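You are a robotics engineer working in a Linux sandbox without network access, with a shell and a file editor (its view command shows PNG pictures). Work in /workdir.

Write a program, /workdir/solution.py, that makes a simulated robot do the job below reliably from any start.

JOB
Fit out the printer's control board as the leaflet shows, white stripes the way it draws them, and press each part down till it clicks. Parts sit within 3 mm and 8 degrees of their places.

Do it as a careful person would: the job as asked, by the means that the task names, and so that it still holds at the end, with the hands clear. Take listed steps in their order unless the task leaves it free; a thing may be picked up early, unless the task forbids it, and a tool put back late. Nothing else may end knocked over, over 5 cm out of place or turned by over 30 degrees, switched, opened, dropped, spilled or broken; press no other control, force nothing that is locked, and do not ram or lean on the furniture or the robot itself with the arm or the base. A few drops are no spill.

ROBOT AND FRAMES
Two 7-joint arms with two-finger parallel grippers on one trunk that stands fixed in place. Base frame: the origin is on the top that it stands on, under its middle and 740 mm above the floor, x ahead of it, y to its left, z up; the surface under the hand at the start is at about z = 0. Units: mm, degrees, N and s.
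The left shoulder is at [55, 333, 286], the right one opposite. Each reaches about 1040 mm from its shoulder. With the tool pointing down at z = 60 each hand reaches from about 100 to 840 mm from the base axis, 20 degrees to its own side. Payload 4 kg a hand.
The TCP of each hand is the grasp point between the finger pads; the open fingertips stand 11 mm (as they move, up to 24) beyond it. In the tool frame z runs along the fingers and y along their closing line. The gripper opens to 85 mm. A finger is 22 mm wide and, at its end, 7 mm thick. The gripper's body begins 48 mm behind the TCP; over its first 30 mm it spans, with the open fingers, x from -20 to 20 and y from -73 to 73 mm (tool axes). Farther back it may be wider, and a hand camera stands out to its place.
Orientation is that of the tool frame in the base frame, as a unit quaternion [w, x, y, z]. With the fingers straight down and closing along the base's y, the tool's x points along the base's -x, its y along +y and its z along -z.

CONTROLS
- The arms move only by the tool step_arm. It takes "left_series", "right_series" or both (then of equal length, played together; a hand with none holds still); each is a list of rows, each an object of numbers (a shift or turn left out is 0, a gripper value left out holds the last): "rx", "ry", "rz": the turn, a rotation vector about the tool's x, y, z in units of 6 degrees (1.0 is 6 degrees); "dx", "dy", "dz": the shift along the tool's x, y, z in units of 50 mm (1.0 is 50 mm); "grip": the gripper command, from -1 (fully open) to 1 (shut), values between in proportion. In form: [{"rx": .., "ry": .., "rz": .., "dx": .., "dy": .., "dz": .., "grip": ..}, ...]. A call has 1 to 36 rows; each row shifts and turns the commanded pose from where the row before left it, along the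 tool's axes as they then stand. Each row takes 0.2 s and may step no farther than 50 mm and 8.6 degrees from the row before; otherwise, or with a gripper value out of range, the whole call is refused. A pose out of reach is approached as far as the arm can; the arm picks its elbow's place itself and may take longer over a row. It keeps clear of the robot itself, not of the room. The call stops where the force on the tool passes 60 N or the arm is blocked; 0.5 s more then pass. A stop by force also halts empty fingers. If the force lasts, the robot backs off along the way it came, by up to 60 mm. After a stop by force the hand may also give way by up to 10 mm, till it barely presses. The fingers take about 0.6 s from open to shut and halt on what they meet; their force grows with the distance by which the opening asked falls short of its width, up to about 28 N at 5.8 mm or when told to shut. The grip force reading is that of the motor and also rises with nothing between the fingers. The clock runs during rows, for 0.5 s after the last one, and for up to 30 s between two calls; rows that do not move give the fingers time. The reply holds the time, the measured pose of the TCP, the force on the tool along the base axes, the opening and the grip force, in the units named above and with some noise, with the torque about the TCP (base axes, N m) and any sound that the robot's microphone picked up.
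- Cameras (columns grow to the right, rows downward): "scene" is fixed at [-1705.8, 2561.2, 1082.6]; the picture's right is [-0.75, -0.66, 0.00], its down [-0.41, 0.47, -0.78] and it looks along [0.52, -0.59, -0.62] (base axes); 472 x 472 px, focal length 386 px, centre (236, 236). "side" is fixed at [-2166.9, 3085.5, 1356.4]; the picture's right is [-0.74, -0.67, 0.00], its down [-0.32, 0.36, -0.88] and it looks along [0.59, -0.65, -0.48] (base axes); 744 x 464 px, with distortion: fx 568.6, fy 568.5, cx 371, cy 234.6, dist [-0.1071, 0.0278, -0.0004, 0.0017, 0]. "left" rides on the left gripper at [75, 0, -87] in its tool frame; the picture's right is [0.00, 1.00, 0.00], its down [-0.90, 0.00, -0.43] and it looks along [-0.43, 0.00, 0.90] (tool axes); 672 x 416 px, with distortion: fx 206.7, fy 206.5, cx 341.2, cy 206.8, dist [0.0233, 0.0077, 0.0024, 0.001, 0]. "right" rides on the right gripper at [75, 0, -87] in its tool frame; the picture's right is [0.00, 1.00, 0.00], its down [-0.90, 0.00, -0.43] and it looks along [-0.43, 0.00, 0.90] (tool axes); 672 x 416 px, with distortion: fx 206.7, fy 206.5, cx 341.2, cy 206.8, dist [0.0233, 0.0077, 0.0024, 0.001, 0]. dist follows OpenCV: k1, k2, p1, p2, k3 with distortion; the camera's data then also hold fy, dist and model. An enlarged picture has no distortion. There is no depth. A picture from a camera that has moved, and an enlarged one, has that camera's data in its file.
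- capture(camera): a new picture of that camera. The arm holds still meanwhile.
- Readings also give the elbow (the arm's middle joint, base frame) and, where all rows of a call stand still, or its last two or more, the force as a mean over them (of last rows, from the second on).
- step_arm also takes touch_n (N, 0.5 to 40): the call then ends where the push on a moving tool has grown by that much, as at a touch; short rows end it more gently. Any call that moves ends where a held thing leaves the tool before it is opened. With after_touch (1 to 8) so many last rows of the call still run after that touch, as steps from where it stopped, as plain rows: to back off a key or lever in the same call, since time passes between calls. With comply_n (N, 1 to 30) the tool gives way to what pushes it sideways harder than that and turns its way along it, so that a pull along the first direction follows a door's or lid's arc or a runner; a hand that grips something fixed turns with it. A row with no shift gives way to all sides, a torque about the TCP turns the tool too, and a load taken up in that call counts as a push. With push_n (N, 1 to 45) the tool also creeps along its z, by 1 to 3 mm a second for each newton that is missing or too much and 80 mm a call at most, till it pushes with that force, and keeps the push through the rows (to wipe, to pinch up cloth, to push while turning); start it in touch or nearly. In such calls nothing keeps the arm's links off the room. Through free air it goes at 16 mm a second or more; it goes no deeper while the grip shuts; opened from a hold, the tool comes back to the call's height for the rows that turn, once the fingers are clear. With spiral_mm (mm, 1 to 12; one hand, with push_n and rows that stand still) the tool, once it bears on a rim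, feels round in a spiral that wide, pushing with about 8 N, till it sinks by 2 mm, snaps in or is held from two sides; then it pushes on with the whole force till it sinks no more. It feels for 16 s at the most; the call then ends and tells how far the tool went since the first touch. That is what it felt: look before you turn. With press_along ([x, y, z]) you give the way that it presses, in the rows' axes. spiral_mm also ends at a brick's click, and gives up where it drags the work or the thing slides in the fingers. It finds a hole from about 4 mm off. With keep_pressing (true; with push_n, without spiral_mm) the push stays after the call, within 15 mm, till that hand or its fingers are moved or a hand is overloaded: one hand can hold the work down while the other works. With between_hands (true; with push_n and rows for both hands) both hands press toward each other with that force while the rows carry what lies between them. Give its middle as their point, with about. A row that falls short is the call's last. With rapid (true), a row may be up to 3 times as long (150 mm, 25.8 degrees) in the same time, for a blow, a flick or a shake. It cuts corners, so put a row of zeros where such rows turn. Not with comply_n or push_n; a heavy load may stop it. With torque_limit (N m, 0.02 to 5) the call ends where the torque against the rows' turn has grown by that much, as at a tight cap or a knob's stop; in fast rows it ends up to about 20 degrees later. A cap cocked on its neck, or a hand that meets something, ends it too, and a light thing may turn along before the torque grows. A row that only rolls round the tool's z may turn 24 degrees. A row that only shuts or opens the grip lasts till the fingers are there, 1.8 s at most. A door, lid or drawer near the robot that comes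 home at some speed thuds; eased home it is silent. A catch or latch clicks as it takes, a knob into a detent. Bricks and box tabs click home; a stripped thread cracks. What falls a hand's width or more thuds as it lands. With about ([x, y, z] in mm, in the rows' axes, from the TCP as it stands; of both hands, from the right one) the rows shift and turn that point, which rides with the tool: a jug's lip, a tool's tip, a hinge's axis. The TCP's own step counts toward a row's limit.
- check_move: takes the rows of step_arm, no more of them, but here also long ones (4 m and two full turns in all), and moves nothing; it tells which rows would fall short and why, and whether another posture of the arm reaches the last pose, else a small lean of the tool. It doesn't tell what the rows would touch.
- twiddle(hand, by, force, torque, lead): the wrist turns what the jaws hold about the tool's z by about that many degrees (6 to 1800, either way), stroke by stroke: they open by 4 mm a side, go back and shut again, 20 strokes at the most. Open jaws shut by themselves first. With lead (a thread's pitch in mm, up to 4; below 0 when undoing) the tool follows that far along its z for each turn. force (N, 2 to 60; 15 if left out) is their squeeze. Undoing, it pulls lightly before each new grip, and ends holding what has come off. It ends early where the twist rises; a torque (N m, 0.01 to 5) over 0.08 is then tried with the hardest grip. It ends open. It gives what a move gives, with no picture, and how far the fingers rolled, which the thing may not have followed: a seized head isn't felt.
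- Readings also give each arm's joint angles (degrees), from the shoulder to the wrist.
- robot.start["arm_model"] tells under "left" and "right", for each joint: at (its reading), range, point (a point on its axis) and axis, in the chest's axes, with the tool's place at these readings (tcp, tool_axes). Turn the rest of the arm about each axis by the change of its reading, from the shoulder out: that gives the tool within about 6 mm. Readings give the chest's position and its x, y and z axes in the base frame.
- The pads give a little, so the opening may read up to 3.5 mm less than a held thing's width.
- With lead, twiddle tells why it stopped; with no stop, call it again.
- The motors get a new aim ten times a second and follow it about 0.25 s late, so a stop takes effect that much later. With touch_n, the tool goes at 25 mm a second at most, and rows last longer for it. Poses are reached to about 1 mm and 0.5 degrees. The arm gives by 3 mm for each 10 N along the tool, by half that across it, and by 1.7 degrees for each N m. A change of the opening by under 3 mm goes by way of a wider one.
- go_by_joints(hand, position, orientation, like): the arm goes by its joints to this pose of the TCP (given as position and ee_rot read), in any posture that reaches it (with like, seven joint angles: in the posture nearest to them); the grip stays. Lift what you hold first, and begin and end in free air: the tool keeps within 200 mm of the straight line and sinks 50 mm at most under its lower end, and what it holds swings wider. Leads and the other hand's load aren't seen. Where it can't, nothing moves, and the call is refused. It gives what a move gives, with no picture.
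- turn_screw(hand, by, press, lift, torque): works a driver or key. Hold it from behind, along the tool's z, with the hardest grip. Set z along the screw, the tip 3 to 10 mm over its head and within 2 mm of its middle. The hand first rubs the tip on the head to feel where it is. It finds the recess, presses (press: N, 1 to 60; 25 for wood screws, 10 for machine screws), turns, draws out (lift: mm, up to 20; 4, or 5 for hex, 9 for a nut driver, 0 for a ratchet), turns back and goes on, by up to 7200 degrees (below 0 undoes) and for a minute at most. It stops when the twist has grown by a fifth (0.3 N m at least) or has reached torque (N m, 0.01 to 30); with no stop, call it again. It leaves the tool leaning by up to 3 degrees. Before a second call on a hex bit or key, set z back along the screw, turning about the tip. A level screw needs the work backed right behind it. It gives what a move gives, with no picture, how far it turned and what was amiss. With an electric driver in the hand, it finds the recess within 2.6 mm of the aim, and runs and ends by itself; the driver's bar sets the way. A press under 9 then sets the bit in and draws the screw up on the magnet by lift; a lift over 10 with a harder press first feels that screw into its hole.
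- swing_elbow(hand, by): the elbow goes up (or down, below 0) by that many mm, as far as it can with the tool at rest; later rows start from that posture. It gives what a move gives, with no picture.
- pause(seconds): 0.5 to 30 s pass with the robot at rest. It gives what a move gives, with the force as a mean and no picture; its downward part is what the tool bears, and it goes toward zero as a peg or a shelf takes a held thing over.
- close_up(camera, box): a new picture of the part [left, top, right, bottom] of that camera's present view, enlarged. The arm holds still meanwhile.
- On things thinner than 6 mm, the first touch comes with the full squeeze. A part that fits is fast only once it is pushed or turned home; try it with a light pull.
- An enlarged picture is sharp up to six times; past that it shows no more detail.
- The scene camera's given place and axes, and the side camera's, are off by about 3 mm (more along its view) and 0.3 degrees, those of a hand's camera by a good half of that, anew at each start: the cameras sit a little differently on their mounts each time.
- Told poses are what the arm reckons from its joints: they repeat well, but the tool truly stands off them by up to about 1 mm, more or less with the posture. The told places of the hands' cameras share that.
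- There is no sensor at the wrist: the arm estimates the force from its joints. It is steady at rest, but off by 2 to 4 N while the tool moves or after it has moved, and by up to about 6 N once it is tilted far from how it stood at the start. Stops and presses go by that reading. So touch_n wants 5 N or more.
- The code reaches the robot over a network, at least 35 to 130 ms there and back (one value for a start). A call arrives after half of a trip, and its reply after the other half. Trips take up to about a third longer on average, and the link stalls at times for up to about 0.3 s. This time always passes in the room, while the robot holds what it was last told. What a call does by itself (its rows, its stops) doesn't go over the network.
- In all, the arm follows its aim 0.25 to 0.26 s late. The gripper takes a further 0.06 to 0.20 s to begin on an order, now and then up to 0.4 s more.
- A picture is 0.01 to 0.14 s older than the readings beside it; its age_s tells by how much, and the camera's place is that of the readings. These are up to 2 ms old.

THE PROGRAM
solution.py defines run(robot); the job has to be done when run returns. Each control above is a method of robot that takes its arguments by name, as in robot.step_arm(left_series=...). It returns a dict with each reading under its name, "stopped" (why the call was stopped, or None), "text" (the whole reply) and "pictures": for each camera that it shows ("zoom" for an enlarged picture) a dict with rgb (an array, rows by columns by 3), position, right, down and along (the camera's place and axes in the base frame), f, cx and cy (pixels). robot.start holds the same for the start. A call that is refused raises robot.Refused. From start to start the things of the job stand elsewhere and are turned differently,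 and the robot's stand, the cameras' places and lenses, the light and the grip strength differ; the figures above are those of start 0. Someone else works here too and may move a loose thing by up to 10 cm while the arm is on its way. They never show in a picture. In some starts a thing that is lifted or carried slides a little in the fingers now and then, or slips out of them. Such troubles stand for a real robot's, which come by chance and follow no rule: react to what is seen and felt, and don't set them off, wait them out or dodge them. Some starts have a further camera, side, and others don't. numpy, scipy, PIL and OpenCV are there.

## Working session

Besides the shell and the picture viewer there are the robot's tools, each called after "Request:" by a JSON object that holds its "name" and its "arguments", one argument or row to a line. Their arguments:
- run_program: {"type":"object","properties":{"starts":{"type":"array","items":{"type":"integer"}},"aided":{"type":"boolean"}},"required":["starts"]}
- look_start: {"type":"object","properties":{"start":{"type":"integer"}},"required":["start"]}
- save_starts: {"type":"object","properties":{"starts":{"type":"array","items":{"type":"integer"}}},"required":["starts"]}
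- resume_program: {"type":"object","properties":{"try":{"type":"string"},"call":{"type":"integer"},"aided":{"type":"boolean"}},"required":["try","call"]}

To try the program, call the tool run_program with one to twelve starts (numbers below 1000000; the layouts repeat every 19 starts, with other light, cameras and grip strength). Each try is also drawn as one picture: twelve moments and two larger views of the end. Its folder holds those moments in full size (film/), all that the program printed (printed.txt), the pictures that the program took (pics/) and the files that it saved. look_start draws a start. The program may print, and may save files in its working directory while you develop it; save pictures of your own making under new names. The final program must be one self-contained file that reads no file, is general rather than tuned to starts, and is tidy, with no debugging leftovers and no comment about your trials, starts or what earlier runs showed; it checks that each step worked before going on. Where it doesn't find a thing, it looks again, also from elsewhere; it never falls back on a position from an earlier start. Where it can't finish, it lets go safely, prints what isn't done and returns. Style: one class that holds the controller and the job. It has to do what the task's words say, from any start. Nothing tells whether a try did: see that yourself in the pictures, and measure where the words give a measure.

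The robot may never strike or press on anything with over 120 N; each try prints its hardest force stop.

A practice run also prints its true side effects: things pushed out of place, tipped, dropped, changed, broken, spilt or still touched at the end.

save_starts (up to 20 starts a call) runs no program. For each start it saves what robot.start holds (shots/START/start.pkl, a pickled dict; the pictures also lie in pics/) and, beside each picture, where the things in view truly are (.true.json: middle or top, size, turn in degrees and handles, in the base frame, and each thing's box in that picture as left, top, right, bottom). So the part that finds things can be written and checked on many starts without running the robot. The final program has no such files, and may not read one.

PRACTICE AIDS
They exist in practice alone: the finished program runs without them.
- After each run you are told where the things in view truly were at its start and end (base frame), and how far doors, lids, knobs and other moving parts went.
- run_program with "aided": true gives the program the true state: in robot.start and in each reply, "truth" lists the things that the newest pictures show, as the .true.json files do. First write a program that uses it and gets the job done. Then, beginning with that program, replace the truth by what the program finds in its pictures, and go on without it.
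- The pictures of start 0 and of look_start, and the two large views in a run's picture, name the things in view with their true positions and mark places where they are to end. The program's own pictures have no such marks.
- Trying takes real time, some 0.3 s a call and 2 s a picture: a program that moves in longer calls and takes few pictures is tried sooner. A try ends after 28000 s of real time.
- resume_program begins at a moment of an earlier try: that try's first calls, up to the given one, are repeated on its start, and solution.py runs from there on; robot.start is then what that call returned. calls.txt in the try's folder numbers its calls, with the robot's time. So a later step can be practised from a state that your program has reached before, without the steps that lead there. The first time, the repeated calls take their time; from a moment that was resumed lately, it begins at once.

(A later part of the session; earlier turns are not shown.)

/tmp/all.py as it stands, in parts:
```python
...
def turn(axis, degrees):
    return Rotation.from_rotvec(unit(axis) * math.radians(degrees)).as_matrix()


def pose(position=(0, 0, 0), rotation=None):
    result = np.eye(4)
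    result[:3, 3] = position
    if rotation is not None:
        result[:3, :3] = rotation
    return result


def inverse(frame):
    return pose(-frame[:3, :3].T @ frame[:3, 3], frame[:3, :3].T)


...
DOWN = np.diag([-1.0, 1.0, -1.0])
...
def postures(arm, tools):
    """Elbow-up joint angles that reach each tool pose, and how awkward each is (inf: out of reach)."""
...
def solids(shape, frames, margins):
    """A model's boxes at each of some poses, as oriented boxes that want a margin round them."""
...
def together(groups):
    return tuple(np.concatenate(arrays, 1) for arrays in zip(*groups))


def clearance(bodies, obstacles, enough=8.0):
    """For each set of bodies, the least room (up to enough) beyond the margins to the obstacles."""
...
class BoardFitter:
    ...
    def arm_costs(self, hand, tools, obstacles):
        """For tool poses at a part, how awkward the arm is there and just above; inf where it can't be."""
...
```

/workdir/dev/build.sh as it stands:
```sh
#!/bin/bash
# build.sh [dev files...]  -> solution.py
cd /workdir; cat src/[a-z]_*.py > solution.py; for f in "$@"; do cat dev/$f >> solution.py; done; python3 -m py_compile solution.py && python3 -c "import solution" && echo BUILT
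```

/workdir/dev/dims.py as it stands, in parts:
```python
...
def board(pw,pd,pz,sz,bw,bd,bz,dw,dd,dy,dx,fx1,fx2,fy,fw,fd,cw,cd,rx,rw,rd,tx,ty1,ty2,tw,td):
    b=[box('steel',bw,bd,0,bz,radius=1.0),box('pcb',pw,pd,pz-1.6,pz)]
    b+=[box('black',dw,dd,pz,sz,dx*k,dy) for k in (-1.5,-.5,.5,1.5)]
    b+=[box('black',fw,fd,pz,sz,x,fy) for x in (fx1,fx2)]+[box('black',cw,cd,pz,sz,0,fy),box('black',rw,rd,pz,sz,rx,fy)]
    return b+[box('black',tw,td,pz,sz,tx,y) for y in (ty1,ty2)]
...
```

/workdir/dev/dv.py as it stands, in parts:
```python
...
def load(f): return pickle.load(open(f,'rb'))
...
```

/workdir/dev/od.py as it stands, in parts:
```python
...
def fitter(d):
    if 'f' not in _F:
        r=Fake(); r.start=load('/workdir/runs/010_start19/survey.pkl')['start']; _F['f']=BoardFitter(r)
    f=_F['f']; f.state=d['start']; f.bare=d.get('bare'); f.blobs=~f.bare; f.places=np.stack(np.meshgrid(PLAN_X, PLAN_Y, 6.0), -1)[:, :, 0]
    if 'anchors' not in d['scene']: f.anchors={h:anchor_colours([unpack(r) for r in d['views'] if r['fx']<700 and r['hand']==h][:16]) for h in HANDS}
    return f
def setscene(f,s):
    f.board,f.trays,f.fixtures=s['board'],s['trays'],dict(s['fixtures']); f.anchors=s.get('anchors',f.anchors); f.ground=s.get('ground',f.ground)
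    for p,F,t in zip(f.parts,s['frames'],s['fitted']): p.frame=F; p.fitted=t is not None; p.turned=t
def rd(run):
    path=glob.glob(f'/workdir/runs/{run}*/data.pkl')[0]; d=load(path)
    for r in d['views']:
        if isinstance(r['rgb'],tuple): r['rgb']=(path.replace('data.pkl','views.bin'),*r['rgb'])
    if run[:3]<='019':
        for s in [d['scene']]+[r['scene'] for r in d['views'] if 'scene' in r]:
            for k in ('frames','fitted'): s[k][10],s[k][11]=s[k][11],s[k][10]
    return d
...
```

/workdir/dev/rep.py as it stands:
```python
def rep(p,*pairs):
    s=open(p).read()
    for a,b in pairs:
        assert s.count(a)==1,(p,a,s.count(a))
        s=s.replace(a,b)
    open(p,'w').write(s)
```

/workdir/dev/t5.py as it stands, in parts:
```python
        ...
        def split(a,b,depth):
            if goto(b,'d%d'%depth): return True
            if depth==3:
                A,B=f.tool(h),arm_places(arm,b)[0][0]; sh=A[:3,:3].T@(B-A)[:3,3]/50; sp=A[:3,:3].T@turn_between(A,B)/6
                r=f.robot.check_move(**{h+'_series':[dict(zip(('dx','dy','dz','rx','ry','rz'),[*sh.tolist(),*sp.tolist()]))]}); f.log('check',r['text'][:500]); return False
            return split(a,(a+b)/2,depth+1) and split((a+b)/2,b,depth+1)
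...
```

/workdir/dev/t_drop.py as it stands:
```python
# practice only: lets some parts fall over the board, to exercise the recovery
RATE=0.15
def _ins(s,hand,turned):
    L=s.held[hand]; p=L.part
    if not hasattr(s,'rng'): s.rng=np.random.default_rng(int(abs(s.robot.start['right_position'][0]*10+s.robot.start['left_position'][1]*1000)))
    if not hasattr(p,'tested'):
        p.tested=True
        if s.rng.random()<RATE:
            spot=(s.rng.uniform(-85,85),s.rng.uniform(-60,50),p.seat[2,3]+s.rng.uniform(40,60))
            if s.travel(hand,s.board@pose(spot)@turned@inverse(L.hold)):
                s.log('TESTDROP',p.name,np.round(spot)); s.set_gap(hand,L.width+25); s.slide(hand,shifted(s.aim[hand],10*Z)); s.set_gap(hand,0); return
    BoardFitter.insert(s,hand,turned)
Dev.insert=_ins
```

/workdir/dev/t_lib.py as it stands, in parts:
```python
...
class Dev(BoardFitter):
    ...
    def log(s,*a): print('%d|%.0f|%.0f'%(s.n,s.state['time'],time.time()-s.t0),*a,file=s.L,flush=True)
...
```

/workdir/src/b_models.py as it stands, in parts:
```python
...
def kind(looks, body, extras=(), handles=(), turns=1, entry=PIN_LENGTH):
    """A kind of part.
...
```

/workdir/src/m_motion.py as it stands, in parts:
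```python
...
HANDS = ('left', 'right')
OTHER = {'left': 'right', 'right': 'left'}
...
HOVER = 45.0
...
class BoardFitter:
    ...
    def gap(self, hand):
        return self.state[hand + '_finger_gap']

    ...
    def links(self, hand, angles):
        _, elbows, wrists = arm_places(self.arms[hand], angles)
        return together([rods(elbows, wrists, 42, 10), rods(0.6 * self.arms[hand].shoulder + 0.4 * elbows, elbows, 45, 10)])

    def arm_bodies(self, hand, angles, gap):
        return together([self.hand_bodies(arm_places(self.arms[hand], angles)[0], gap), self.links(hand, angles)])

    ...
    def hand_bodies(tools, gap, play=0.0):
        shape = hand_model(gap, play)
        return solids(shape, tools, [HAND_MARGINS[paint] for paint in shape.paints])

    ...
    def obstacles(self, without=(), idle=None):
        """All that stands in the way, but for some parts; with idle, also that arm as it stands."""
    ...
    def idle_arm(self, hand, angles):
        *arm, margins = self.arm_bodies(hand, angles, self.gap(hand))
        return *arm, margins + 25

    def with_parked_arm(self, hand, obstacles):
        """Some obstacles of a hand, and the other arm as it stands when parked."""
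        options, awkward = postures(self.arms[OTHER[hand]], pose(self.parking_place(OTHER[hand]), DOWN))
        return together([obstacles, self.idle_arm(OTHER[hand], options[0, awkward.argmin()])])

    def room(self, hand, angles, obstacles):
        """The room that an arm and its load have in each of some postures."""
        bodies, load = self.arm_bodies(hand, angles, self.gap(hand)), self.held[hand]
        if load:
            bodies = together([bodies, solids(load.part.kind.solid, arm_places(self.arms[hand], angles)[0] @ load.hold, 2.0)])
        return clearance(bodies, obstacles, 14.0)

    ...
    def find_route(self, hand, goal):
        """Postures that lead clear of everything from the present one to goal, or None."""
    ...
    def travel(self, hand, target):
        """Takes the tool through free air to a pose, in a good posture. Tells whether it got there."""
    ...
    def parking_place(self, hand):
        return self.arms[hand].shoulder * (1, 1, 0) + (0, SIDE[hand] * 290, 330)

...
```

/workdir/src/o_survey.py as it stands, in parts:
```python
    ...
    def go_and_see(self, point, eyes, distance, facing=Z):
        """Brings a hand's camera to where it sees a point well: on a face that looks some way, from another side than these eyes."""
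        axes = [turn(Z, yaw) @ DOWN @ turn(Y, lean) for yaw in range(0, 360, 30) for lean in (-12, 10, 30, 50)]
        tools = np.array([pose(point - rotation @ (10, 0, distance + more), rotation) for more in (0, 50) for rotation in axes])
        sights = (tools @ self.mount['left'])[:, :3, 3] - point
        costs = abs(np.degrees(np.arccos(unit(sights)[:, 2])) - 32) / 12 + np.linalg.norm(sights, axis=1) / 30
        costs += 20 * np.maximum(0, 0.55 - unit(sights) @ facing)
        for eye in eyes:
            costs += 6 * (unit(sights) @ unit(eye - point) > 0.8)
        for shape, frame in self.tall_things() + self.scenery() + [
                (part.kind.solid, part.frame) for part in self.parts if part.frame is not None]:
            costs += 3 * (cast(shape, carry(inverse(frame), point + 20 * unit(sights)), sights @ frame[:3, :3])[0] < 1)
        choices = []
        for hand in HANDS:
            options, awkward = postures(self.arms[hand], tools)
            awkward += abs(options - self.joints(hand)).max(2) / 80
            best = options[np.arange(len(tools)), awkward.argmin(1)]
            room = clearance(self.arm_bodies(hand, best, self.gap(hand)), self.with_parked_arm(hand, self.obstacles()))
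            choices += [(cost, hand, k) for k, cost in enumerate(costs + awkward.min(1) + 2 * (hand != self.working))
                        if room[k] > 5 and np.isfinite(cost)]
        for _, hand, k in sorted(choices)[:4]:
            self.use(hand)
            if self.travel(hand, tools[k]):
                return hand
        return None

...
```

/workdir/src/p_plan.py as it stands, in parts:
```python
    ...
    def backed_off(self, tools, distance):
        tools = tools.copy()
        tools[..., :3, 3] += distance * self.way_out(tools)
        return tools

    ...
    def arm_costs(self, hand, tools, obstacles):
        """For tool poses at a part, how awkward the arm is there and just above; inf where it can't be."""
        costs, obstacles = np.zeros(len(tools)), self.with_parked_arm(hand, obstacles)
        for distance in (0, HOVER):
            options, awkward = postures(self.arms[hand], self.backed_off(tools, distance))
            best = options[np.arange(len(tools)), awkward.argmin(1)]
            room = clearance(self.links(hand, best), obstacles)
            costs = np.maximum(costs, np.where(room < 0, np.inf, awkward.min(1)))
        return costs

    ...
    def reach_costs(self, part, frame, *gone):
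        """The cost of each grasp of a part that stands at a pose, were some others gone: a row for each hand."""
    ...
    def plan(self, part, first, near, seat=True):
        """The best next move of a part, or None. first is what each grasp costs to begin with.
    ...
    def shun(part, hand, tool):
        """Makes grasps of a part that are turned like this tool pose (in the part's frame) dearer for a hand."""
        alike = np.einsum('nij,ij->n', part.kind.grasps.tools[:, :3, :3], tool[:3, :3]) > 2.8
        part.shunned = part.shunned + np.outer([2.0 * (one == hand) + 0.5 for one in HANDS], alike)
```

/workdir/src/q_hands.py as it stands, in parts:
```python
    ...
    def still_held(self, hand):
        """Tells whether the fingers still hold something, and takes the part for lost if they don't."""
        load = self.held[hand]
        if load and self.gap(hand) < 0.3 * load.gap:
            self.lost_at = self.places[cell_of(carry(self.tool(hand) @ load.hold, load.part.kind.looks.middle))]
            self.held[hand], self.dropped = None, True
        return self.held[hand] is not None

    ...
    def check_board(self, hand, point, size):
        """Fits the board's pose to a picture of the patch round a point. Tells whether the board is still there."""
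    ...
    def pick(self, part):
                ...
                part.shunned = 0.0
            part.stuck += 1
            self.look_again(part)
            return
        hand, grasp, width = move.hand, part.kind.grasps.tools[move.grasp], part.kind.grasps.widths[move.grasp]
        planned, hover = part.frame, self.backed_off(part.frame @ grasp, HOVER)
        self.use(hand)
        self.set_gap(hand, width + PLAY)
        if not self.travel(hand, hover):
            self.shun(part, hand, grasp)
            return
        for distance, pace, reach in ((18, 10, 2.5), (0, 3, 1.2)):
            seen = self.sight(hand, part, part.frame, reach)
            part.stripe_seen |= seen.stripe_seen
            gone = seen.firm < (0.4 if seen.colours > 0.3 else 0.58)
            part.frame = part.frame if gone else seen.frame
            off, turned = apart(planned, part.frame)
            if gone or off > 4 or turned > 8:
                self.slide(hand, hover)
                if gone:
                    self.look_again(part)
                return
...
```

```bash
cd /workdir && cat > dev/o_route.py <<'E'
# o_route.py RUN CALL : replays a failed travel
exec(open('/workdir/dev/od.py').read())
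import re
run,call=sys.argv[1:3]; d=rd(run); f=fitter(d); P={p.name:p for p in f.parts}
line=[l for l in open(glob.glob(f'/workdir/runs/{run}*/log.txt')[0]) if l.startswith(call+'|') and 'travel FAILED' in l][0]
hand=line.split()[3]; t,z,x,q=[np.array(s.split(),float) for s in re.findall(r'\[([^\]]*)\]',line)]
T=pose(t,Rotation.from_matrix(np.column_stack([x,np.cross(z,x),z])).as_matrix())
r=[r for r in d['views'] if r['call']<=int(call) and 'scene' in r][-1]; setscene(f,r['scene'])
f.state=dict(f.state); f.state[hand+'_joint angles']=q; f.state[hand+'_finger_gap']=r['gap']; o=OTHER[hand]; f.state[o+'_finger_gap']=40
if r.get('held') is not None: f.held[hand]=Record(part=P[r['part']],hold=r['held'])
oo,aa=postures(f.arms[o],[pose(f.parking_place(o),turn(Z,y)@DOWN) for y in (0,90,180,270)])
options,awk=postures(f.arms[hand],T); cost=awk[0]+abs(options[0]-q).max(1)/120
for k in range(4):
    f.state[o+'_joint angles']=oo[k,aa[k].argmin()]; ob=f.obstacles(idle=o)
    cl=clearance(f.arm_bodies(hand,options[0],f.gap(hand)),ob); c=np.where(cl<-1,np.inf,cost)
    if k==0: print('start room',f.room(hand,q[None],ob)); print(np.column_stack([options[0],awk[0],cl,f.room(hand,options[0],ob)]).round(1))
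    t0=time.time(); R=[f.find_route(hand,options[0,j]) for j in np.argsort(c)[:min(3,np.isfinite(c).sum())]]
    print(k,[x and len(x) for x in R],'%.1fs'%(time.time()-t0))
E
python3 dev/o_route.py 027_start143 542; grep -n "REFUSED" runs/027_start143/log.txt | cut -c1-250 | head; grep "travel FAILED" runs/02[567]*/log.txt | grep -v " 430.\]\| 380.\]" | cut -c6-100 | sed 's/.log.txt//'
```

```text
start room [14.]
[[  77.9   46.7    0.    84.    40.5   47.6   78.7    0.1   -8.3   -8.3]
 [  77.9   46.7    0.    84.  -139.5  -47.6 -101.3    1.7   -8.3   -8.3]
 [  64.    49.8  -25.    83.4   60.    58.7   67.1    0.6   -8.3   -8.3]
 [  64.    49.8  -25.    83.4 -120.   -58.7 -112.9    1.8   -8.3   -8.3]
 [  92.1   48.3   25.    84.7   15.4   40.9   96.7    0.4  -82.5  -82.5]
 [  92.1   48.3   25.    84.7 -164.6  -40.9  -83.3    4.2  -82.5  -82.5]
 [  52.4   57.9  -50.    82.8   77.3   73.9   60.4    1.2   -8.2   -8.2]
 [  52.4   57.9  -50.    82.8 -102.7  -73.9 -119.6    2.    -8.3   -8.3]
 [ 104.6   55.    50.    85.3  -16.6   41.2  121.2    0.8 -119.9 -119.9]
 [ 104.6   55.    50.    85.3  163.4  -41.2  -58.8    4.4 -119.9 -119.9]]
0 [] 0.0s
1 [] 0.0s
2 [] 0.0s
3 [] 0.0s
256:455|841|1046    REFUSED go_by_joints it found no way there; nothing moved
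025_start108:611|1045|1662 travel FAILED left [ 500. -112.  114.] z[ 0.01  0.46 -0.89] 
025_start108:627|1072|1697 travel FAILED left [ 207. -313.   77.] z[-0.  0. -1.] x[-0.5
025_start108:628|1074|1698 travel FAILED left [ 207. -313.   77.] z[-0.  0. -1.] x[0.54
025_start108:629|1075|1700 travel FAILED left [ 206. -315.   78.] z[-0.  0. -1.] x[ 0.8
025_start108:630|1076|1702 travel FAILED left [ 213. -320.   78.] z[-0.  0. -1.] x[-0.8
025_start110:215|404|640 travel FAILED right [338. 227. 106.] z[ 0.42 -0.27 -0.87] x[ 0
025_start110:215|404|641 travel FAILED right [338. 227. 106.] z[ 0.42 -0.27 -0.87] x[ 0
025_start96:173|346|537 travel FAILED right [489.  36. 104.] z[ 0.26  0.   -0.97] x[0.9
025_start96:256|486|749 travel FAILED right [396.  36.  62.] z[-0.86 -0.   -0.5 ] x[-0.
025_start96:256|486|749 travel FAILED right [396. 148.  62.] z[-0.86 -0.   -0.5 ] x[-0.
025_start96:256|486|749 travel FAILED right [284. 148.  62.] z[-0.86 -0.   -0.5 ] x[-0.
025_start96:257|493|754 travel FAILED right [268.  68.  62.] z[-0.86 -0.   -0.5 ] x[-0.
025_start99:444|794|1276 travel FAILED right [390. 101. 103.] z[-0. -0. -1.] x[-1. -0. 
026_start117:126|301|493 travel FAILED right [ 438. -397.   56.] z[-0.   -0.77 -0.64] x
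026_start117:1547|2715|3041 travel FAILED left [156.   0. 112.] z[-0.    0.01 -1.  ] x[
026_start117:1838|3268|3505 travel FAILED left [ 438. -397.   56.] z[-0.   -0.77 -0.64]
026_start121:98|226|404 travel FAILED right [483. -15. 105.] z[ 0.  0. -1.] x[ 0.01 -1.
026_start121:488|934|1126 travel FAILED right [ 488. -447.   56.] z[-0.   -0.77 -0.64] 
026_start121:733|1582|1892 travel FAILED right [ 488. -447.   56.] z[-0.   -0.77 -0.64]
026_start121:780|1678|1980 travel FAILED right [ 482. -111.  107.] z[-0. -0. -1.] x[-0.
026_start121:862|1823|2125 travel FAILED left [427. -64. 104.] z[-0. -0. -1.] x[-1.   -
026_start121:1044|2154|2431 travel FAILED left [ 180. -236.   77.] z[ 0.  0. -1.] x[-0.
026_start121:1045|2156|2432 travel FAILED left [ 180. -233.   78.] z[ 0.  0. -1.] x[ 0.
026_start124:527|1027|1214 travel FAILED left [ 429. -228.   56.] z[ 0.77 -0.   -0.64] 
026_start124:1132|2162|2407 travel FAILED right [186. 269.  70.] z[ 0. -0. -1.] x[0.91 
026_start124:1133|2165|2409 travel FAILED right [186. 269.  70.] z[ 0. -0. -1.] x[0.91 
026_start124:1134|2167|2412 travel FAILED right [186. 269.  70.] z[ 0. -0. -1.] x[0.91 
026_start125:285|540|736 travel FAILED right [488. 102. 104.] z[ 0.   -0.01 -1.  ] x[ 0
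026_start128:682|1176|1343 travel FAILED right [352.  68.  70.] z[-0.  0. -1.] x[ 1. -0
026_start128:1313|2400|2797 travel FAILED right [378. 134.  70.] z[-0.44  0.24 -0.87] x
026_start128:1503|2720|3097 travel FAILED left [ 293. -300.   75.] z[ 0.33  0.17 -0.93]
026_start128:1504|2723|3100 travel FAILED left [ 293. -300.   75.] z[ 0.33  0.17 -0.93]
026_start128:1505|2725|3104 travel FAILED left [ 293. -300.   75.] z[ 0.33  0.17 -0.93]
026_start128:1506|2728|3107 travel FAILED left [ 293. -300.   75.] z[ 0.33  0.17 -0.93]
026_start128:1507|2731|3111 travel FAILED left [ 293. -300.   75.] z[ 0.33  0.17 -0.93]
026_start128:1508|2734|3114 travel FAILED left [ 293. -300.   75.] z[ 0.33  0.17 -0.93]
026_start128:1509|2737|3118 travel FAILED left [ 293. -300.   75.] z[ 0.33  0.17 -0.93]
026_start128:1510|2740|3121 travel FAILED left [ 293. -300.   75.] z[ 0.33  0.17 -0.93]
026_start128:1511|2742|3124 travel FAILED left [ 293. -300.   75.] z[ 0.33  0.17 -0.93]
026_start128:1512|2745|3127 travel FAILED left [ 293. -300.   75.] z[ 0.33  0.17 -0.93]
026_start128:1513|2748|3130 travel FAILED left [ 293. -300.   75.] z[ 0.33  0.17 -0.93]
026_start128:1514|2751|3133 travel FAILED left [ 293. -300.   75.] z[ 0.33  0.17 -0.93]
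026_start128:1515|2753|3136 travel FAILED left [ 293. -300.   75.] z[ 0.33  0.17 -0.93]
026_start128:1516|2756|3140 travel FAILED left [ 293. -300.   75.] z[ 0.33  0.17 -0.93]
026_start128:1517|2759|3143 travel FAILED left [ 293. -300.   75.] z[ 0.33  0.17 -0.93]
026_start128:1518|2762|3146 travel FAILED left [ 293. -300.   75.] z[ 0.33  0.17 -0.93]
026_start128:1519|2765|3149 travel FAILED left [ 293. -300.   75.] z[ 0.33  0.17 -0.93]
026_start128:1520|2767|3152 travel FAILED left [ 293. -300.   75.] z[ 0.33  0.17 -0.93]
026_start128:1521|2770|3155 travel FAILED left [ 293. -300.   75.] z[ 0.33  0.17 -0.93]
026_start128:1522|2773|3158 travel FAILED left [ 293. -300.   75.] z[ 0.33  0.17 -0.93]
026_start128:1523|2776|3161 travel FAILED left [ 293. -300.   75.] z[ 0.33  0.17 -0.93]
026_start128:1524|2779|3164 travel FAILED left [ 293. -300.   75.] z[ 0.33  0.17 -0.93]
026_start128:1525|2781|3168 travel FAILED left [ 293. -300.   75.] z[ 0.33  0.17 -0.93]
026_start128:1526|2784|3171 travel FAILED left [ 293. -300.   75.] z[ 0.33  0.17 -0.93]
026_start128:1527|2787|3175 travel FAILED left [ 293. -300.   75.] z[ 0.33  0.17 -0.93]
026_start128:1528|2790|3178 travel FAILED left [ 293. -300.   75.] z[ 0.33  0.17 -0.93]
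026_start128:1529|2793|3181 travel FAILED left [ 293. -300.   75.] z[ 0.33  0.17 -0.93]
026_start128:1530|2796|3184 travel FAILED left [ 293. -300.   75.] z[ 0.33  0.17 -0.93]
026_start128:1531|2799|3188 travel FAILED left [ 293. -300.   75.] z[ 0.33  0.17 -0.93]
026_start128:1532|2802|3192 travel FAILED left [ 293. -300.   75.] z[ 0.33  0.17 -0.93]
026_start128:1533|2805|3195 travel FAILED left [ 293. -300.   75.] z[ 0.33  0.17 -0.93]
026_start128:1534|2808|3199 travel FAILED left [ 293. -300.   75.] z[ 0.33  0.17 -0.93]
026_start128:1535|2811|3202 travel FAILED left [ 293. -300.   75.] z[ 0.33  0.17 -0.93]
026_start128:1536|2814|3206 travel FAILED left [ 293. -300.   75.] z[ 0.33  0.17 -0.93]
026_start128:1537|2817|3209 travel FAILED left [ 293. -300.   75.] z[ 0.33  0.17 -0.93]
026_start128:1538|2819|3212 travel FAILED left [ 293. -300.   75.] z[ 0.33  0.17 -0.93]
026_start128:1539|2822|3215 travel FAILED left [ 293. -300.   75.] z[ 0.33  0.17 -0.93]
026_start128:1540|2825|3218 travel FAILED left [ 293. -300.   75.] z[ 0.33  0.17 -0.93]
026_start128:1541|2828|3221 travel FAILED left [ 293. -300.   75.] z[ 0.33  0.17 -0.93]
026_start128:1542|2831|3224 travel FAILED left [ 293. -300.   75.] z[ 0.33  0.17 -0.93]
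026_start128:1543|2833|3227 travel FAILED left [ 293. -300.   75.] z[ 0.33  0.17 -0.93]
026_start128:1544|2836|3230 travel FAILED left [ 293. -300.   75.] z[ 0.33  0.17 -0.93]
026_start128:1545|2839|3233 travel FAILED left [ 293. -300.   75.] z[ 0.33  0.17 -0.93]
026_start128:1546|2842|3236 travel FAILED left [ 293. -300.   75.] z[ 0.33  0.17 -0.93]
026_start128:1547|2844|3239 travel FAILED left [ 293. -300.   75.] z[ 0.33  0.17 -0.93]
026_start128:1548|2847|3243 travel FAILED left [ 293. -300.   75.] z[ 0.33  0.17 -0.93]
026_start128:1549|2850|3246 travel FAILED left [ 293. -300.   75.] z[ 0.33  0.17 -0.93]
026_start128:1550|2853|3249 travel FAILED left [ 293. -300.   75.] z[ 0.33  0.17 -0.93]
026_start128:1551|2856|3252 travel FAILED left [ 293. -300.   75.] z[ 0.33  0.17 -0.93]
026_start128:1552|2858|3255 travel FAILED left [ 293. -300.   75.] z[ 0.33  0.17 -0.93]
026_start132:113|260|439 travel FAILED left [465. 198. 103.] z[ 0.5  -0.   -0.87] x[-0.
026_start132:365|690|860 travel FAILED right [486. 166. 107.] z[-0.    0.01 -1.  ] x[ 0
027_start143:523|952|1183 travel FAILED right [327. 215. 103.] z[ 0.5   0.04 -0.87] x[-
027_start143:523|952|1186 travel FAILED right [327. 215. 103.] z[ 0.5   0.04 -0.87] x[-
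027_start143:542|980|1223 travel FAILED right [327. 215. 101.] z[ 0.5   0.04 -0.87] x[-
027_start143:542|980|1224 travel FAILED right [327. 215. 101.] z[ 0.5   0.04 -0.87] x[-
```

```bash
cd /workdir && sed -i 's/    if k==0: print(.start room.*/    if k==0: print("start room",f.room(hand,q[None],ob),"goal",np.column_stack([cost,cl,f.room(hand,options[0],ob)])[np.argsort(cost)[:4]].round(1).tolist())/; s/for k in range(4):/for k in range(2):/' dev/o_route.py; for a in "026_start121 98" "026_start125 285" "026_start132 365" "026_start132 113" "026_start121 862" "026_start128 682" "026_start124 1132" "026_start121 1044" "026_start117 1547"; do echo "== $a"; python3 dev/o_route.py $a; set -- $a; grep "^$2|" runs/$1/log.txt | grep REFUSED | cut -c1-150 | head -2; done
```

```text
== 026_start121 98
start room [14.] goal [[1.3, 8.0, 14.0], [1.6, 8.0, 14.0], [1.9, 8.0, 14.0], [2.0, 8.0, 14.0]]
0 [2, 2, 2] 0.0s
1 [2, 2, 2] 0.0s
== 026_start125 285
start room [14.] goal [[0.7, 8.0, 14.0], [1.1, 8.0, 14.0], [1.3, 8.0, 14.0], [1.5, 8.0, 14.0]]
0 [2, 2, 2] 0.0s
1 [2, 2, 2] 0.0s
== 026_start132 365
start room [14.] goal [[0.0, 8.0, 14.0], [0.6, 8.0, 14.0], [0.8, 8.0, 14.0], [1.4, 8.0, 14.0]]
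0 [2, 2, 2] 0.0s
1 [2, 2, 2] 0.0s
== 026_start132 113
start room [14.] goal [[2.3, 8.0, 14.0], [2.5, 8.0, 14.0], [2.7, 8.0, 14.0], [2.8, 8.0, 14.0]]
0 [3, 3, 2] 0.2s
1 [3, 3, 2] 0.2s
== 026_start121 862
start room [14.] goal [[0.0, 8.0, 14.0], [0.7, 8.0, 14.0], [0.7, 8.0, 14.0], [1.4, 8.0, 14.0]]
0 [2, 2, 2] 0.0s
1 [2, 2, 2] 0.0s
== 026_start128 682
== 026_start124 1132
start room [14.] goal [[1.3, -12.0, -12.0], [1.7, -12.0, -12.0], [1.9, -68.8, -68.8], [2.1, -15.6, -15.6]]
0 [] 0.0s
1 [] 0.0s
== 026_start121 1044
start room [14.] goal [[0.3, -9.5, -9.5], [0.7, -12.8, -12.8], [0.8, -77.8, -77.8], [1.4, -9.1, -9.1]]
0 [] 0.0s
1 [] 0.0s
== 026_start117 1547
start room [14.] goal [[0.6, -13.8, -13.8], [1.0, -13.8, -13.8], [1.2, -13.8, -13.8], [1.5, -13.8, -13.8]]
0 [] 0.0s
1 [] 0.0sTraceback (most recent call last):
  File "/workdir/dev/o_route.py", line 10, in <module>
    if r.get('held') is not None: f.held[hand]=Record(part=P[r['part']],hold=r['held'])
                                                             ~^^^^^^^^
KeyError: 'part'
```

```bash
cd /workdir && cat > /tmp/e.py <<'E'
exec(open('/workdir/dev/rep.py').read())
rep('src/m_motion.py',("""    def with_parked_arm(self, hand, obstacles):
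        \"\"\"Some obstacles of a hand, and the other arm as it stands when parked.\"\"\"
        options, awkward = postures(self.arms[OTHER[hand]], pose(self.parking_place(OTHER[hand]), DOWN))
        return together([obstacles, self.idle_arm(OTHER[hand], options[0, awkward.argmin()])])
""","""    def parked_arm(self, hand):
        options, awkward = postures(self.arms[hand], pose(self.parking_place(hand), DOWN))
        return self.idle_arm(hand, options[0, awkward.argmin()])
"""))
rep('src/o_survey.py',("self.with_parked_arm(hand, self.obstacles()))","together([self.obstacles(), self.parked_arm(OTHER[hand])]))"))
rep('src/p_plan.py',("""        costs, obstacles = np.zeros(len(tools)), self.with_parked_arm(hand, obstacles)
        for distance in (0, HOVER):
            options, awkward = postures(self.arms[hand], self.backed_off(tools, distance))
            best = options[np.arange(len(tools)), awkward.argmin(1)]
            room = clearance(self.links(hand, best), obstacles)
            costs = np.maximum(costs, np.where(room < 0, np.inf, awkward.min(1)))
""","""        costs, parked = np.zeros(len(tools)), self.parked_arm(OTHER[hand])
        for places in (tools, self.backed_off(tools, HOVER)):
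            options, awkward = postures(self.arms[hand], places)
            best = options[np.arange(len(tools)), awkward.argmin(1)]
            room = np.minimum(clearance(self.links(hand, best), together([obstacles, parked])),
                              clearance(self.hand_bodies(places, 40), parked) - 5)
            costs = np.maximum(costs, np.where(room < 0, np.inf, awkward.min(1)))
"""))
rep('src/q_hands.py',("""        if not self.travel(hand, hover):
            load.misses += 1
            return
        if not self.check_board(hand, self.board""","""        if not self.travel(hand, hover):
            if self.still_held(hand):
                self.shun(part, hand, inverse(load.hold))
                load.misses += 1
            return
        if not self.check_board(hand, self.board"""))
E
python3 /tmp/e.py; cat > /tmp/q.py <<'E'
exec(open('/workdir/dev/od.py').read())
d=rd('027_start143'); f=fitter(d); P={p.name:p for p in f.parts}
r=[r for r in d['views'] if r['call']<=537 and 'scene' in r][-1]; setscene(f,r['scene']); p=P['blue fuse']; f.working='right'
for q in f.parts:
    if q.turned is None: q.turned=pose()
t0=time.time(); c=f.reach_costs(p,p.frame); m=f.plan(p,c,p.frame[:3,3]); g=p.kind.grasps
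print(np.isfinite(c).sum(1),m and (m.hand,round(m.cost,1),m.stage is not None and m.stage[:3].round(1).tolist()),time.time()-t0)
S=np.array([f.reach_costs(p,f.board@p.seat@s) for s in p.kind.turns]); S[...,~g.fitting]=np.inf
for h in range(2):
  for s in range(2):
    k=(S[s,h]+g.costs).argmin(); T=f.board@p.seat@p.kind.turns[s]@g.tools[k]; print(HANDS[h],s,np.isfinite(S[s,h]).sum(),T[:3,2],T[:3,0],(S[s,h]+g.costs).min())
T=pose((327,215,101),Rotation.from_matrix(np.column_stack([(-.86,-.06,-.5),np.cross((.5,.04,-.87),(-.86,-.06,-.5)),(.5,.04,-.87)])).as_matrix())
print(clearance(f.hand_bodies(T,19),f.parked_arm('left'),50.),clearance(f.hand_bodies(T,19),f.obstacles(),50.),[ (n,clearance(f.hand_bodies(T,19),solids(t.shape,t.frame,t.margin),60.0).round()[0]) for n,t in f.fixtures.items()])
E
python3 /tmp/q.py
```

```text
[96 87] ('left', np.float64(11.2), False) 6.48596715927124
left 0 2779 [-0.  0. -1.] [ 0.07 -1.   -0.  ] 1.0502269379072258
left 1 2821 [-0.  0. -1.] [ 0.07 -1.   -0.  ] 1.0502269379072267
right 0 2590 [-0.  0. -1.] [-0.07  1.    0.  ] 0.8017237087719308
right 1 2590 [-0.  0. -1.] [-0.07  1.    0.  ] 0.8017237087719308
[-8.45] [24.73] [('columns', np.float64(25.0)), ('mast', np.float64(60.0)), ('beyond', np.float64(60.0)), ('wall', np.float64(60.0)), ('tall', np.float64(60.0)), ('clutter', np.float64(60.0)), ('bench', np.float64(60.0))]
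```

```bash
cd /workdir
dev/build.sh t_lib.py t4.py t_drop.py
```

```text
BUILT
```

Request:
{"name": "run_program", "arguments": {
  "starts": [163,134,137,142,145,146,148,150]
}}

```text
start 163: the program ran to its end; ended at 1645 s after 817 calls; force stops 0; side effects: none; picture: runs/028_start163/film.png
truly, at the start (base frame, mm): control board middle [458.0, 150.0, 21.0], turned -90.0 degrees; purple motor driver middle [238.0, 76.0, 7.0], turned 112.0 degrees; green motor driver middle [174.0, 390.0, 7.0], turned -98.0 degrees; red motor driver middle [205.0, 187.0, 7.0], turned 27.0 degrees; orange motor driver middle [305.0, 284.0, 7.0], turned 31.0 degrees; processor module middle [327.0, -229.0, 7.0], turned -59.0 degrees; bed relay middle [307.0, 156.0, 12.0], turned 43.0 degrees; blue fuse middle [268.0, -22.0, 13.0], turned -111.0 degrees; red fuse middle [351.0, 190.0, 3.0], turned 49.0 degrees; grey terminal plug middle [352.0, 17.0, 12.0], turned -135.0 degrees; purple heat sink middle [688.0, 467.0, 7.0], turned -111.0 degrees; green heat sink middle [448.0, 351.0, 11.0], turned -167.0 degrees; red heat sink middle [340.0, 57.0, 7.0], turned 114.0 degrees; orange heat sink middle [349.0, 239.0, 7.0], turned 149.0 degrees; fan bridge middle [602.0, 413.0, 24.0], turned 3.0 degrees; left module tray middle [360.0, 418.0, 7.0], turned -91.0 degrees
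truly, at the end (base frame, mm): control board middle [458.0, 150.0, 21.0], turned -90.0 degrees; purple motor driver middle [488.0, 198.0, 32.0], turned -90.0 degrees; green motor driver middle [488.0, 166.0, 32.0], turned -90.0 degrees; orange motor driver middle [488.0, 102.0, 32.0], turned -90.0 degrees; processor module middle [431.0, 150.0, 32.0], turned -90.0 degrees; bed relay middle [431.0, 114.0, 37.0], turned 90.0 degrees; blue fuse middle [431.0, 184.0, 35.0], turned 91.0 degrees; red fuse middle [431.0, 212.0, 34.0], turned 90.0 degrees; green terminal plug middle [416.0, 80.0, 37.0], turned -90.0 degrees; grey terminal plug middle [449.0, 80.0, 37.0], turned -90.0 degrees; purple heat sink middle [486.0, 198.0, 44.0], turned 0.0 degrees; green heat sink middle [486.0, 166.0, 44.0], turned 0.0 degrees; red heat sink middle [486.0, 134.0, 44.0], turned 0.0 degrees; orange heat sink middle [486.0, 102.0, 44.0], turned -90.0 degrees; fan bridge middle [488.0, 150.0, 46.0], turned 90.0 degrees; blue lead middle [363.0, -590.0, 3.0]
not fitted []

start 134: the program ran to its end; ended at 2374 s after 1145 calls; force stops 0; side effects: none; picture: runs/028_start134/film.png
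truly, at the start (base frame, mm): control board middle [464.0, 18.0, 21.0], turned -89.0 degrees; red motor driver middle [325.0, 87.0, 7.0], turned -67.0 degrees; orange motor driver middle [299.0, 137.0, 7.0], turned 142.0 degrees; processor module middle [287.0, 11.0, 7.0], turned -97.0 degrees; bed relay middle [571.0, -283.0, 12.0], turned -172.0 degrees; red fuse middle [337.0, -10.0, 3.0], turned 27.0 degrees; green terminal plug middle [244.0, -243.0, 8.0], turned -11.0 degrees; grey terminal plug middle [244.0, -179.0, 8.0], turned 85.0 degrees; purple heat sink middle [651.0, 267.0, 7.0], turned 25.0 degrees; green heat sink middle [233.0, 239.0, 7.0], turned -146.0 degrees; red heat sink middle [271.0, 93.0, 7.0], turned -22.0 degrees; orange heat sink middle [333.0, 453.0, 7.0], turned -30.0 degrees; fan bridge middle [573.0, 422.0, 24.0], turned -127.0 degrees; board leaflet middle [632.0, 21.0, 133.0], turned -89.0 degrees; right module tray middle [391.0, -184.0, 7.0], turned -93.0 degrees; left module tray middle [368.0, 300.0, 7.0], turned -90.0 degrees
truly, at the end (base frame, mm): control board middle [464.0, 18.0, 21.0], turned -89.0 degrees; green motor driver middle [493.0, 35.0, 32.0], turned -89.0 degrees; red motor driver middle [494.0, 3.0, 32.0], turned -89.0 degrees; orange motor driver middle [495.0, -29.0, 32.0], turned -89.0 degrees; processor module middle [437.0, 18.0, 32.0], turned -89.0 degrees; bed relay middle [438.0, -18.0, 37.0], turned 91.0 degrees; red fuse middle [443.0, -2.0, 31.0], turned 86.0 degrees; green terminal plug middle [423.0, -53.0, 37.0], turned -89.0 degrees; grey terminal plug middle [457.0, -52.0, 37.0], turned -89.0 degrees; purple heat sink middle [491.0, 67.0, 44.0], turned 91.0 degrees; green heat sink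 middle [491.0, 35.0, 44.0], turned 91.0 degrees; red heat sink middle [492.0, 3.0, 44.0], turned 92.0 degrees; orange heat sink middle [493.0, -29.0, 44.0], turned -179.0 degrees; fan bridge middle [494.0, 19.0, 46.0], turned -89.0 degrees
not fitted ['red fuse']

start 137: the program ran to its end; ended at 5201 s after 2147 calls; force stops 0; side effects: none; picture: runs/028_start137/film.png
truly, at the start (base frame, mm): control board middle [417.0, 102.0, 21.0], turned -90.0 degrees; purple motor driver middle [281.0, 15.0, 7.0], turned -78.0 degrees; green motor driver middle [273.0, 197.0, 7.0], turned -129.0 degrees; red motor driver middle [137.0, 280.0, 7.0], turned 32.0 degrees; orange motor driver middle [399.0, 331.0, 11.0], turned -142.0 degrees; processor module middle [215.0, 147.0, 7.0], turned 129.0 degrees; bed relay middle [219.0, 63.0, 12.0], turned 90.0 degrees; blue fuse middle [402.0, -203.0, 11.0], turned 1.0 degrees; red fuse middle [352.0, -71.0, 7.0], turned -89.0 degrees; green terminal plug middle [305.0, 55.0, 12.0], turned -29.0 degrees; grey terminal plug middle [293.0, -272.0, 12.0], turned 89.0 degrees; purple heat sink middle [289.0, 477.0, 7.0], turned 21.0 degrees; green heat sink middle [223.0, 286.0, 11.0], turned -101.0 degrees; red heat sink middle [191.0, 257.0, 7.0], turned -29.0 degrees; orange heat sink middle [153.0, 344.0, 7.0], turned 162.0 degrees; fan bridge middle [554.0, 422.0, 24.0], turned 51.0 degrees
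truly, at the end (base frame, mm): control board middle [417.0, 102.0, 21.0], turned -90.0 degrees; purple motor driver middle [447.0, 150.0, 32.0], turned -90.0 degrees; green motor driver middle [447.0, 118.0, 32.0], turned -90.0 degrees; red motor driver middle [447.0, 86.0, 32.0], turned -90.0 degrees; orange motor driver middle [447.0, 54.0, 32.0], turned -90.0 degrees; processor module middle [390.0, 102.0, 32.0], turned -90.0 degrees; bed relay middle [391.0, 66.0, 37.0], turned 90.0 degrees; red fuse middle [352.0, -71.0, 7.0], turned -89.0 degrees; green terminal plug middle [376.0, 32.0, 37.0], turned -90.0 degrees; purple heat sink middle [414.0, 122.0, 29.0], turned 121.0 degrees; green heat sink middle [445.0, 118.0, 44.0], turned 91.0 degrees; red heat sink middle [445.0, 86.0, 44.0], turned 90.0 degrees; orange heat sink middle [445.0, 54.0, 44.0], turned 0.0 degrees; fan bridge middle [447.0, 102.0, 46.0], turned 90.0 degrees; blue lead middle [313.0, -640.0, 3.0]; yellow lead middle [337.0, -580.0, 3.0]
not fitted ['purple heat sink', 'red fuse', 'blue fuse', 'grey terminal plug']

start 142: the program ran to its end; ended at 3105 s after 1441 calls; force stops 0; side effects: none; picture: runs/028_start142/film.png
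truly, at the start (base frame, mm): control board middle [461.0, 7.0, 21.0], turned -92.0 degrees; purple motor driver middle [357.0, 95.0, 7.0], turned -156.0 degrees; green motor driver middle [296.0, 131.0, 7.0], turned 172.0 degrees; red motor driver middle [452.0, 253.0, 11.0], turned 126.0 degrees; processor module middle [280.0, -187.0, 17.0], turned 64.0 degrees; bed relay middle [498.0, -187.0, 12.0], turned 9.0 degrees; red fuse middle [375.0, -228.0, 7.0], turned -167.0 degrees; green terminal plug middle [340.0, 20.0, 12.0], turned 87.0 degrees; grey terminal plug middle [444.0, -207.0, 16.0], turned 43.0 degrees; purple heat sink middle [437.0, 150.0, 7.0], turned 95.0 degrees; green heat sink middle [293.0, 61.0, 7.0], turned 136.0 degrees; red heat sink middle [333.0, -88.0, 7.0], turned -3.0 degrees; orange heat sink middle [434.0, 401.0, 7.0], turned -82.0 degrees; fan bridge middle [549.0, 327.0, 24.0], turned 99.0 degrees; board leaflet middle [630.0, 2.0, 133.0], turned -92.0 degrees; right module tray middle [348.0, -251.0, 7.0], turned -77.0 degrees
truly, at the end (base frame, mm): control board middle [461.0, 7.0, 21.0], turned -92.0 degrees; purple motor driver middle [493.0, 54.0, 32.0], turned -92.0 degrees; green motor driver middle [492.0, 22.0, 32.0], turned -92.0 degrees; red motor driver middle [491.0, -10.0, 32.0], turned -92.0 degrees; processor module middle [435.0, 8.0, 32.0], turned -92.0 degrees; bed relay middle [352.0, -111.0, 12.0], turned 0.0 degrees; blue fuse middle [436.0, 42.0, 34.0], turned 88.0 degrees; red fuse middle [437.0, 70.0, 34.0], turned 88.0 degrees; green terminal plug middle [417.0, -61.0, 37.0], turned -92.0 degrees; grey terminal plug middle [450.0, -63.0, 37.0], turned -92.0 degrees; purple heat sink middle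 [491.0, 54.0, 44.0], turned 88.0 degrees; green heat sink middle [490.0, 22.0, 44.0], turned -92.0 degrees; red heat sink middle [489.0, -10.0, 44.0], turned -1.0 degrees; orange heat sink middle [488.0, -42.0, 44.0], turned -2.0 degrees; fan bridge middle [491.0, 6.0, 46.0], turned -92.0 degrees
not fitted ['yellow relay']

start 145: the program ran to its end; ended at 1728 s after 880 calls; force stops 0; side effects: none; picture: runs/028_start145/film.png
truly, at the start (base frame, mm): control board middle [462.0, 136.0, 21.0], turned -91.0 degrees; purple motor driver middle [351.0, 553.0, 7.0], turned -148.0 degrees; green motor driver middle [322.0, 211.0, 7.0], turned -19.0 degrees; red motor driver middle [454.0, 329.0, 15.0], turned -168.0 degrees; processor module middle [430.0, -80.0, 11.0], turned -121.0 degrees; bed relay middle [194.0, 113.0, 12.0], turned 106.0 degrees; blue fuse middle [435.0, 277.0, 3.0], turned -68.0 degrees; red fuse middle [344.0, 15.0, 3.0], turned 6.0 degrees; green terminal plug middle [215.0, -208.0, 8.0], turned 104.0 degrees; grey terminal plug middle [339.0, 62.0, 12.0], turned 36.0 degrees; purple heat sink middle [420.0, 547.0, 7.0], turned 155.0 degrees; green heat sink middle [592.0, 392.0, 7.0], turned 64.0 degrees; red heat sink middle [392.0, 332.0, 11.0], turned -6.0 degrees; orange heat sink middle [183.0, 192.0, 7.0], turned 41.0 degrees; fan bridge middle [617.0, 517.0, 24.0], turned -89.0 degrees; right module tray middle [357.0, -119.0, 7.0], turned -84.0 degrees
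truly, at the end (base frame, mm): control board middle [462.0, 136.0, 21.0], turned -91.0 degrees; purple motor driver middle [493.0, 183.0, 32.0], turned -91.0 degrees; green motor driver middle [493.0, 151.0, 32.0], turned -91.0 degrees; red motor driver middle [492.0, 119.0, 32.0], turned -91.0 degrees; processor module middle [436.0, 136.0, 32.0], turned -91.0 degrees; bed relay middle [435.0, 100.0, 37.0], turned -91.0 degrees; blue fuse middle [436.0, 170.0, 34.0], turned 89.0 degrees; red fuse middle [437.0, 198.0, 34.0], turned -91.0 degrees; green terminal plug middle [420.0, 66.0, 37.0], turned -91.0 degrees; grey terminal plug middle [453.0, 66.0, 37.0], turned -91.0 degrees; purple heat sink middle [491.0, 183.0, 44.0], turned 179.0 degrees; green heat sink middle [491.0, 151.0, 44.0], turned -91.0 degrees; red heat sink middle [490.0, 119.0, 44.0], turned 180.0 degrees; fan bridge middle [492.0, 135.0, 46.0], turned -91.0 degrees; blue lead middle [363.0, -590.0, 3.0]
not fitted []

start 146: the program ran to its end; ended at 1076 s after 603 calls; force stops 0; side effects: none; picture: runs/028_start146/film.png
truly, at the start (base frame, mm): control board middle [462.0, -64.0, 21.0], turned -91.0 degrees; purple motor driver middle [229.0, 336.0, 7.0], turned 97.0 degrees; green motor driver middle [320.0, 190.0, 11.0], turned 38.0 degrees; red motor driver middle [452.0, 146.0, 11.0], turned -20.0 degrees; orange motor driver middle [378.0, 356.0, 7.0], turned -45.0 degrees; processor module middle [226.0, -280.0, 7.0], turned -177.0 degrees; bed relay middle [218.0, -366.0, 10.0], turned 46.0 degrees; blue fuse middle [347.0, -77.0, 3.0], turned 7.0 degrees; red fuse middle [317.0, 78.0, 3.0], turned -57.0 degrees; green terminal plug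 middle [339.0, -145.0, 12.0], turned 169.0 degrees; grey terminal plug middle [205.0, -315.0, 12.0], turned -32.0 degrees; purple heat sink middle [274.0, -76.0, 7.0], turned -95.0 degrees; green heat sink middle [426.0, 81.0, 7.0], turned 152.0 degrees; red heat sink middle [248.0, 109.0, 7.0], turned -22.0 degrees; orange heat sink middle [381.0, 71.0, 7.0], turned 93.0 degrees; fan bridge middle [579.0, 350.0, 24.0], turned -23.0 degrees
truly, at the end (base frame, mm): control board middle [462.0, -64.0, 21.0], turned -91.0 degrees; purple motor driver middle [493.0, -16.0, 32.0], turned -91.0 degrees; green motor driver middle [493.0, -48.0, 32.0], turned -91.0 degrees; red motor driver middle [492.0, -80.0, 32.0], turned -91.0 degrees; orange motor driver middle [491.0, -112.0, 32.0], turned -91.0 degrees; processor module middle [436.0, -63.0, 32.0], turned -91.0 degrees; bed relay middle [435.0, -99.0, 37.0], turned -91.0 degrees; blue fuse middle [437.0, -29.0, 34.0], turned -91.0 degrees; red fuse middle [437.0, -1.0, 34.0], turned 89.0 degrees; green terminal plug middle [419.0, -133.0, 37.0], turned -91.0 degrees; grey terminal plug middle [452.0, -134.0, 37.0], turned -91.0 degrees; purple heat sink middle [491.0, -16.0, 44.0], turned -1.0 degrees; green heat sink middle [491.0, -48.0, 44.0], turned 89.0 degrees; red heat sink middle [490.0, -80.0, 44.0], turned -91.0 degrees; orange heat sink middle [489.0, -112.0, 44.0], turned -1.0 degrees; fan bridge middle [492.0, -64.0, 46.0], turned -91.0 degrees
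not fitted []

start 148: the program ran to its end; ended at 1323 s after 706 calls; force stops 0; side effects: none; picture: runs/028_start148/film.png
truly, at the start (base frame, mm): control board middle [400.0, 244.0, 21.0], turned 58.0 degrees; purple motor driver middle [417.0, 419.0, 13.0], turned 36.0 degrees; green motor driver middle [238.0, 337.0, 7.0], turned -61.0 degrees; red motor driver middle [372.0, 610.0, 7.0], turned 66.0 degrees; orange motor driver middle [381.0, 693.0, 7.0], turned -11.0 degrees; processor module middle [306.0, 19.0, 13.0], turned -26.0 degrees; bed relay middle [193.0, 168.0, 12.0], turned 3.0 degrees; blue fuse middle [209.0, 261.0, 3.0], turned 165.0 degrees; red fuse middle [393.0, -26.0, 11.0], turned 35.0 degrees; green terminal plug middle [195.0, -56.0, 12.0], turned 145.0 degrees; grey terminal plug middle [330.0, 62.0, 12.0], turned -22.0 degrees; purple heat sink middle [176.0, 354.0, 7.0], turned -55.0 degrees; green heat sink middle [352.0, 560.0, 11.0], turned 102.0 degrees; red heat sink middle [426.0, 651.0, 7.0], turned 146.0 degrees; orange heat sink middle [172.0, 400.0, 7.0], turned 105.0 degrees; fan bridge middle [620.0, 605.0, 24.0], turned 66.0 degrees
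truly, at the end (base frame, mm): control board middle [400.0, 244.0, 21.0], turned 58.0 degrees; purple motor driver middle [349.0, 220.0, 32.0], turned 58.0 degrees; green motor driver middle [366.0, 247.0, 32.0], turned 58.0 degrees; red motor driver middle [383.0, 274.0, 32.0], turned 58.0 degrees; orange motor driver middle [401.0, 301.0, 32.0], turned 58.0 degrees; processor module middle [423.0, 229.0, 32.0], turned 58.0 degrees; bed relay middle [442.0, 260.0, 37.0], turned -122.0 degrees; blue fuse middle [405.0, 200.0, 34.0], turned -121.0 degrees; red fuse middle [390.0, 177.0, 34.0], turned -121.0 degrees; green terminal plug middle [474.0, 280.0, 37.0], turned 57.0 degrees; grey terminal plug middle [445.0, 298.0, 37.0], turned 58.0 degrees; green heat sink middle [368.0, 245.0, 44.0], turned -33.0 degrees; red heat sink middle [385.0, 272.0, 44.0], turned -32.0 degrees; fan bridge middle [375.0, 260.0, 46.0], turned 58.0 degrees
not fitted []

start 150: the program ran to its end; ended at 2365 s after 1223 calls; force stops 0; side effects: none; picture: runs/028_start150/film.png
truly, at the start (base frame, mm): control board middle [458.0, -100.0, 21.0], turned -90.0 degrees; purple motor driver middle [253.0, -185.0, 7.0], turned -86.0 degrees; green motor driver middle [440.0, 18.0, 7.0], turned -170.0 degrees; red motor driver middle [368.0, 286.0, 7.0], turned -4.0 degrees; orange motor driver middle [273.0, 97.0, 11.0], turned -114.0 degrees; processor module middle [310.0, -488.0, 7.0], turned -39.0 degrees; bed relay middle [432.0, -298.0, 16.0], turned -68.0 degrees; blue fuse middle [180.0, -384.0, 3.0], turned -40.0 degrees; red fuse middle [421.0, -378.0, 7.0], turned 117.0 degrees; green terminal plug middle [416.0, -237.0, 12.0], turned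 -13.0 degrees; grey terminal plug middle [469.0, -287.0, 16.0], turned 157.0 degrees; purple heat sink middle [235.0, 242.0, 7.0], turned -107.0 degrees; green heat sink middle [528.0, 136.0, 7.0], turned 6.0 degrees; red heat sink middle [208.0, -149.0, 7.0], turned -97.0 degrees; orange heat sink middle [330.0, -78.0, 7.0], turned -119.0 degrees; fan bridge middle [617.0, 276.0, 24.0], turned -83.0 degrees
truly, at the end (base frame, mm): control board middle [458.0, -100.0, 21.0], turned -90.0 degrees; purple motor driver middle [488.0, -52.0, 32.0], turned -90.0 degrees; green motor driver middle [488.0, -84.0, 32.0], turned -90.0 degrees; red motor driver middle [488.0, -116.0, 32.0], turned -90.0 degrees; orange motor driver middle [488.0, -148.0, 32.0], turned -90.0 degrees; processor module middle [431.0, -100.0, 32.0], turned -90.0 degrees; bed relay middle [431.0, -136.0, 37.0], turned -90.0 degrees; blue fuse middle [432.0, -66.0, 34.0], turned 90.0 degrees; red fuse middle [432.0, -38.0, 34.0], turned 90.0 degrees; green terminal plug middle [416.0, -170.0, 37.0], turned -90.0 degrees; grey terminal plug middle [449.0, -170.0, 37.0], turned -90.0 degrees; purple heat sink middle [486.0, -52.0, 44.0], turned 180.0 degrees; green heat sink middle [486.0, -84.0, 44.0], turned -180.0 degrees; red heat sink middle [486.0, -116.0, 44.0], turned 180.0 degrees; orange heat sink middle [486.0, -148.0, 44.0], turned 90.0 degrees; fan bridge middle [488.0, -100.0, 46.0], turned -90.0 degrees
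not fitted []
```

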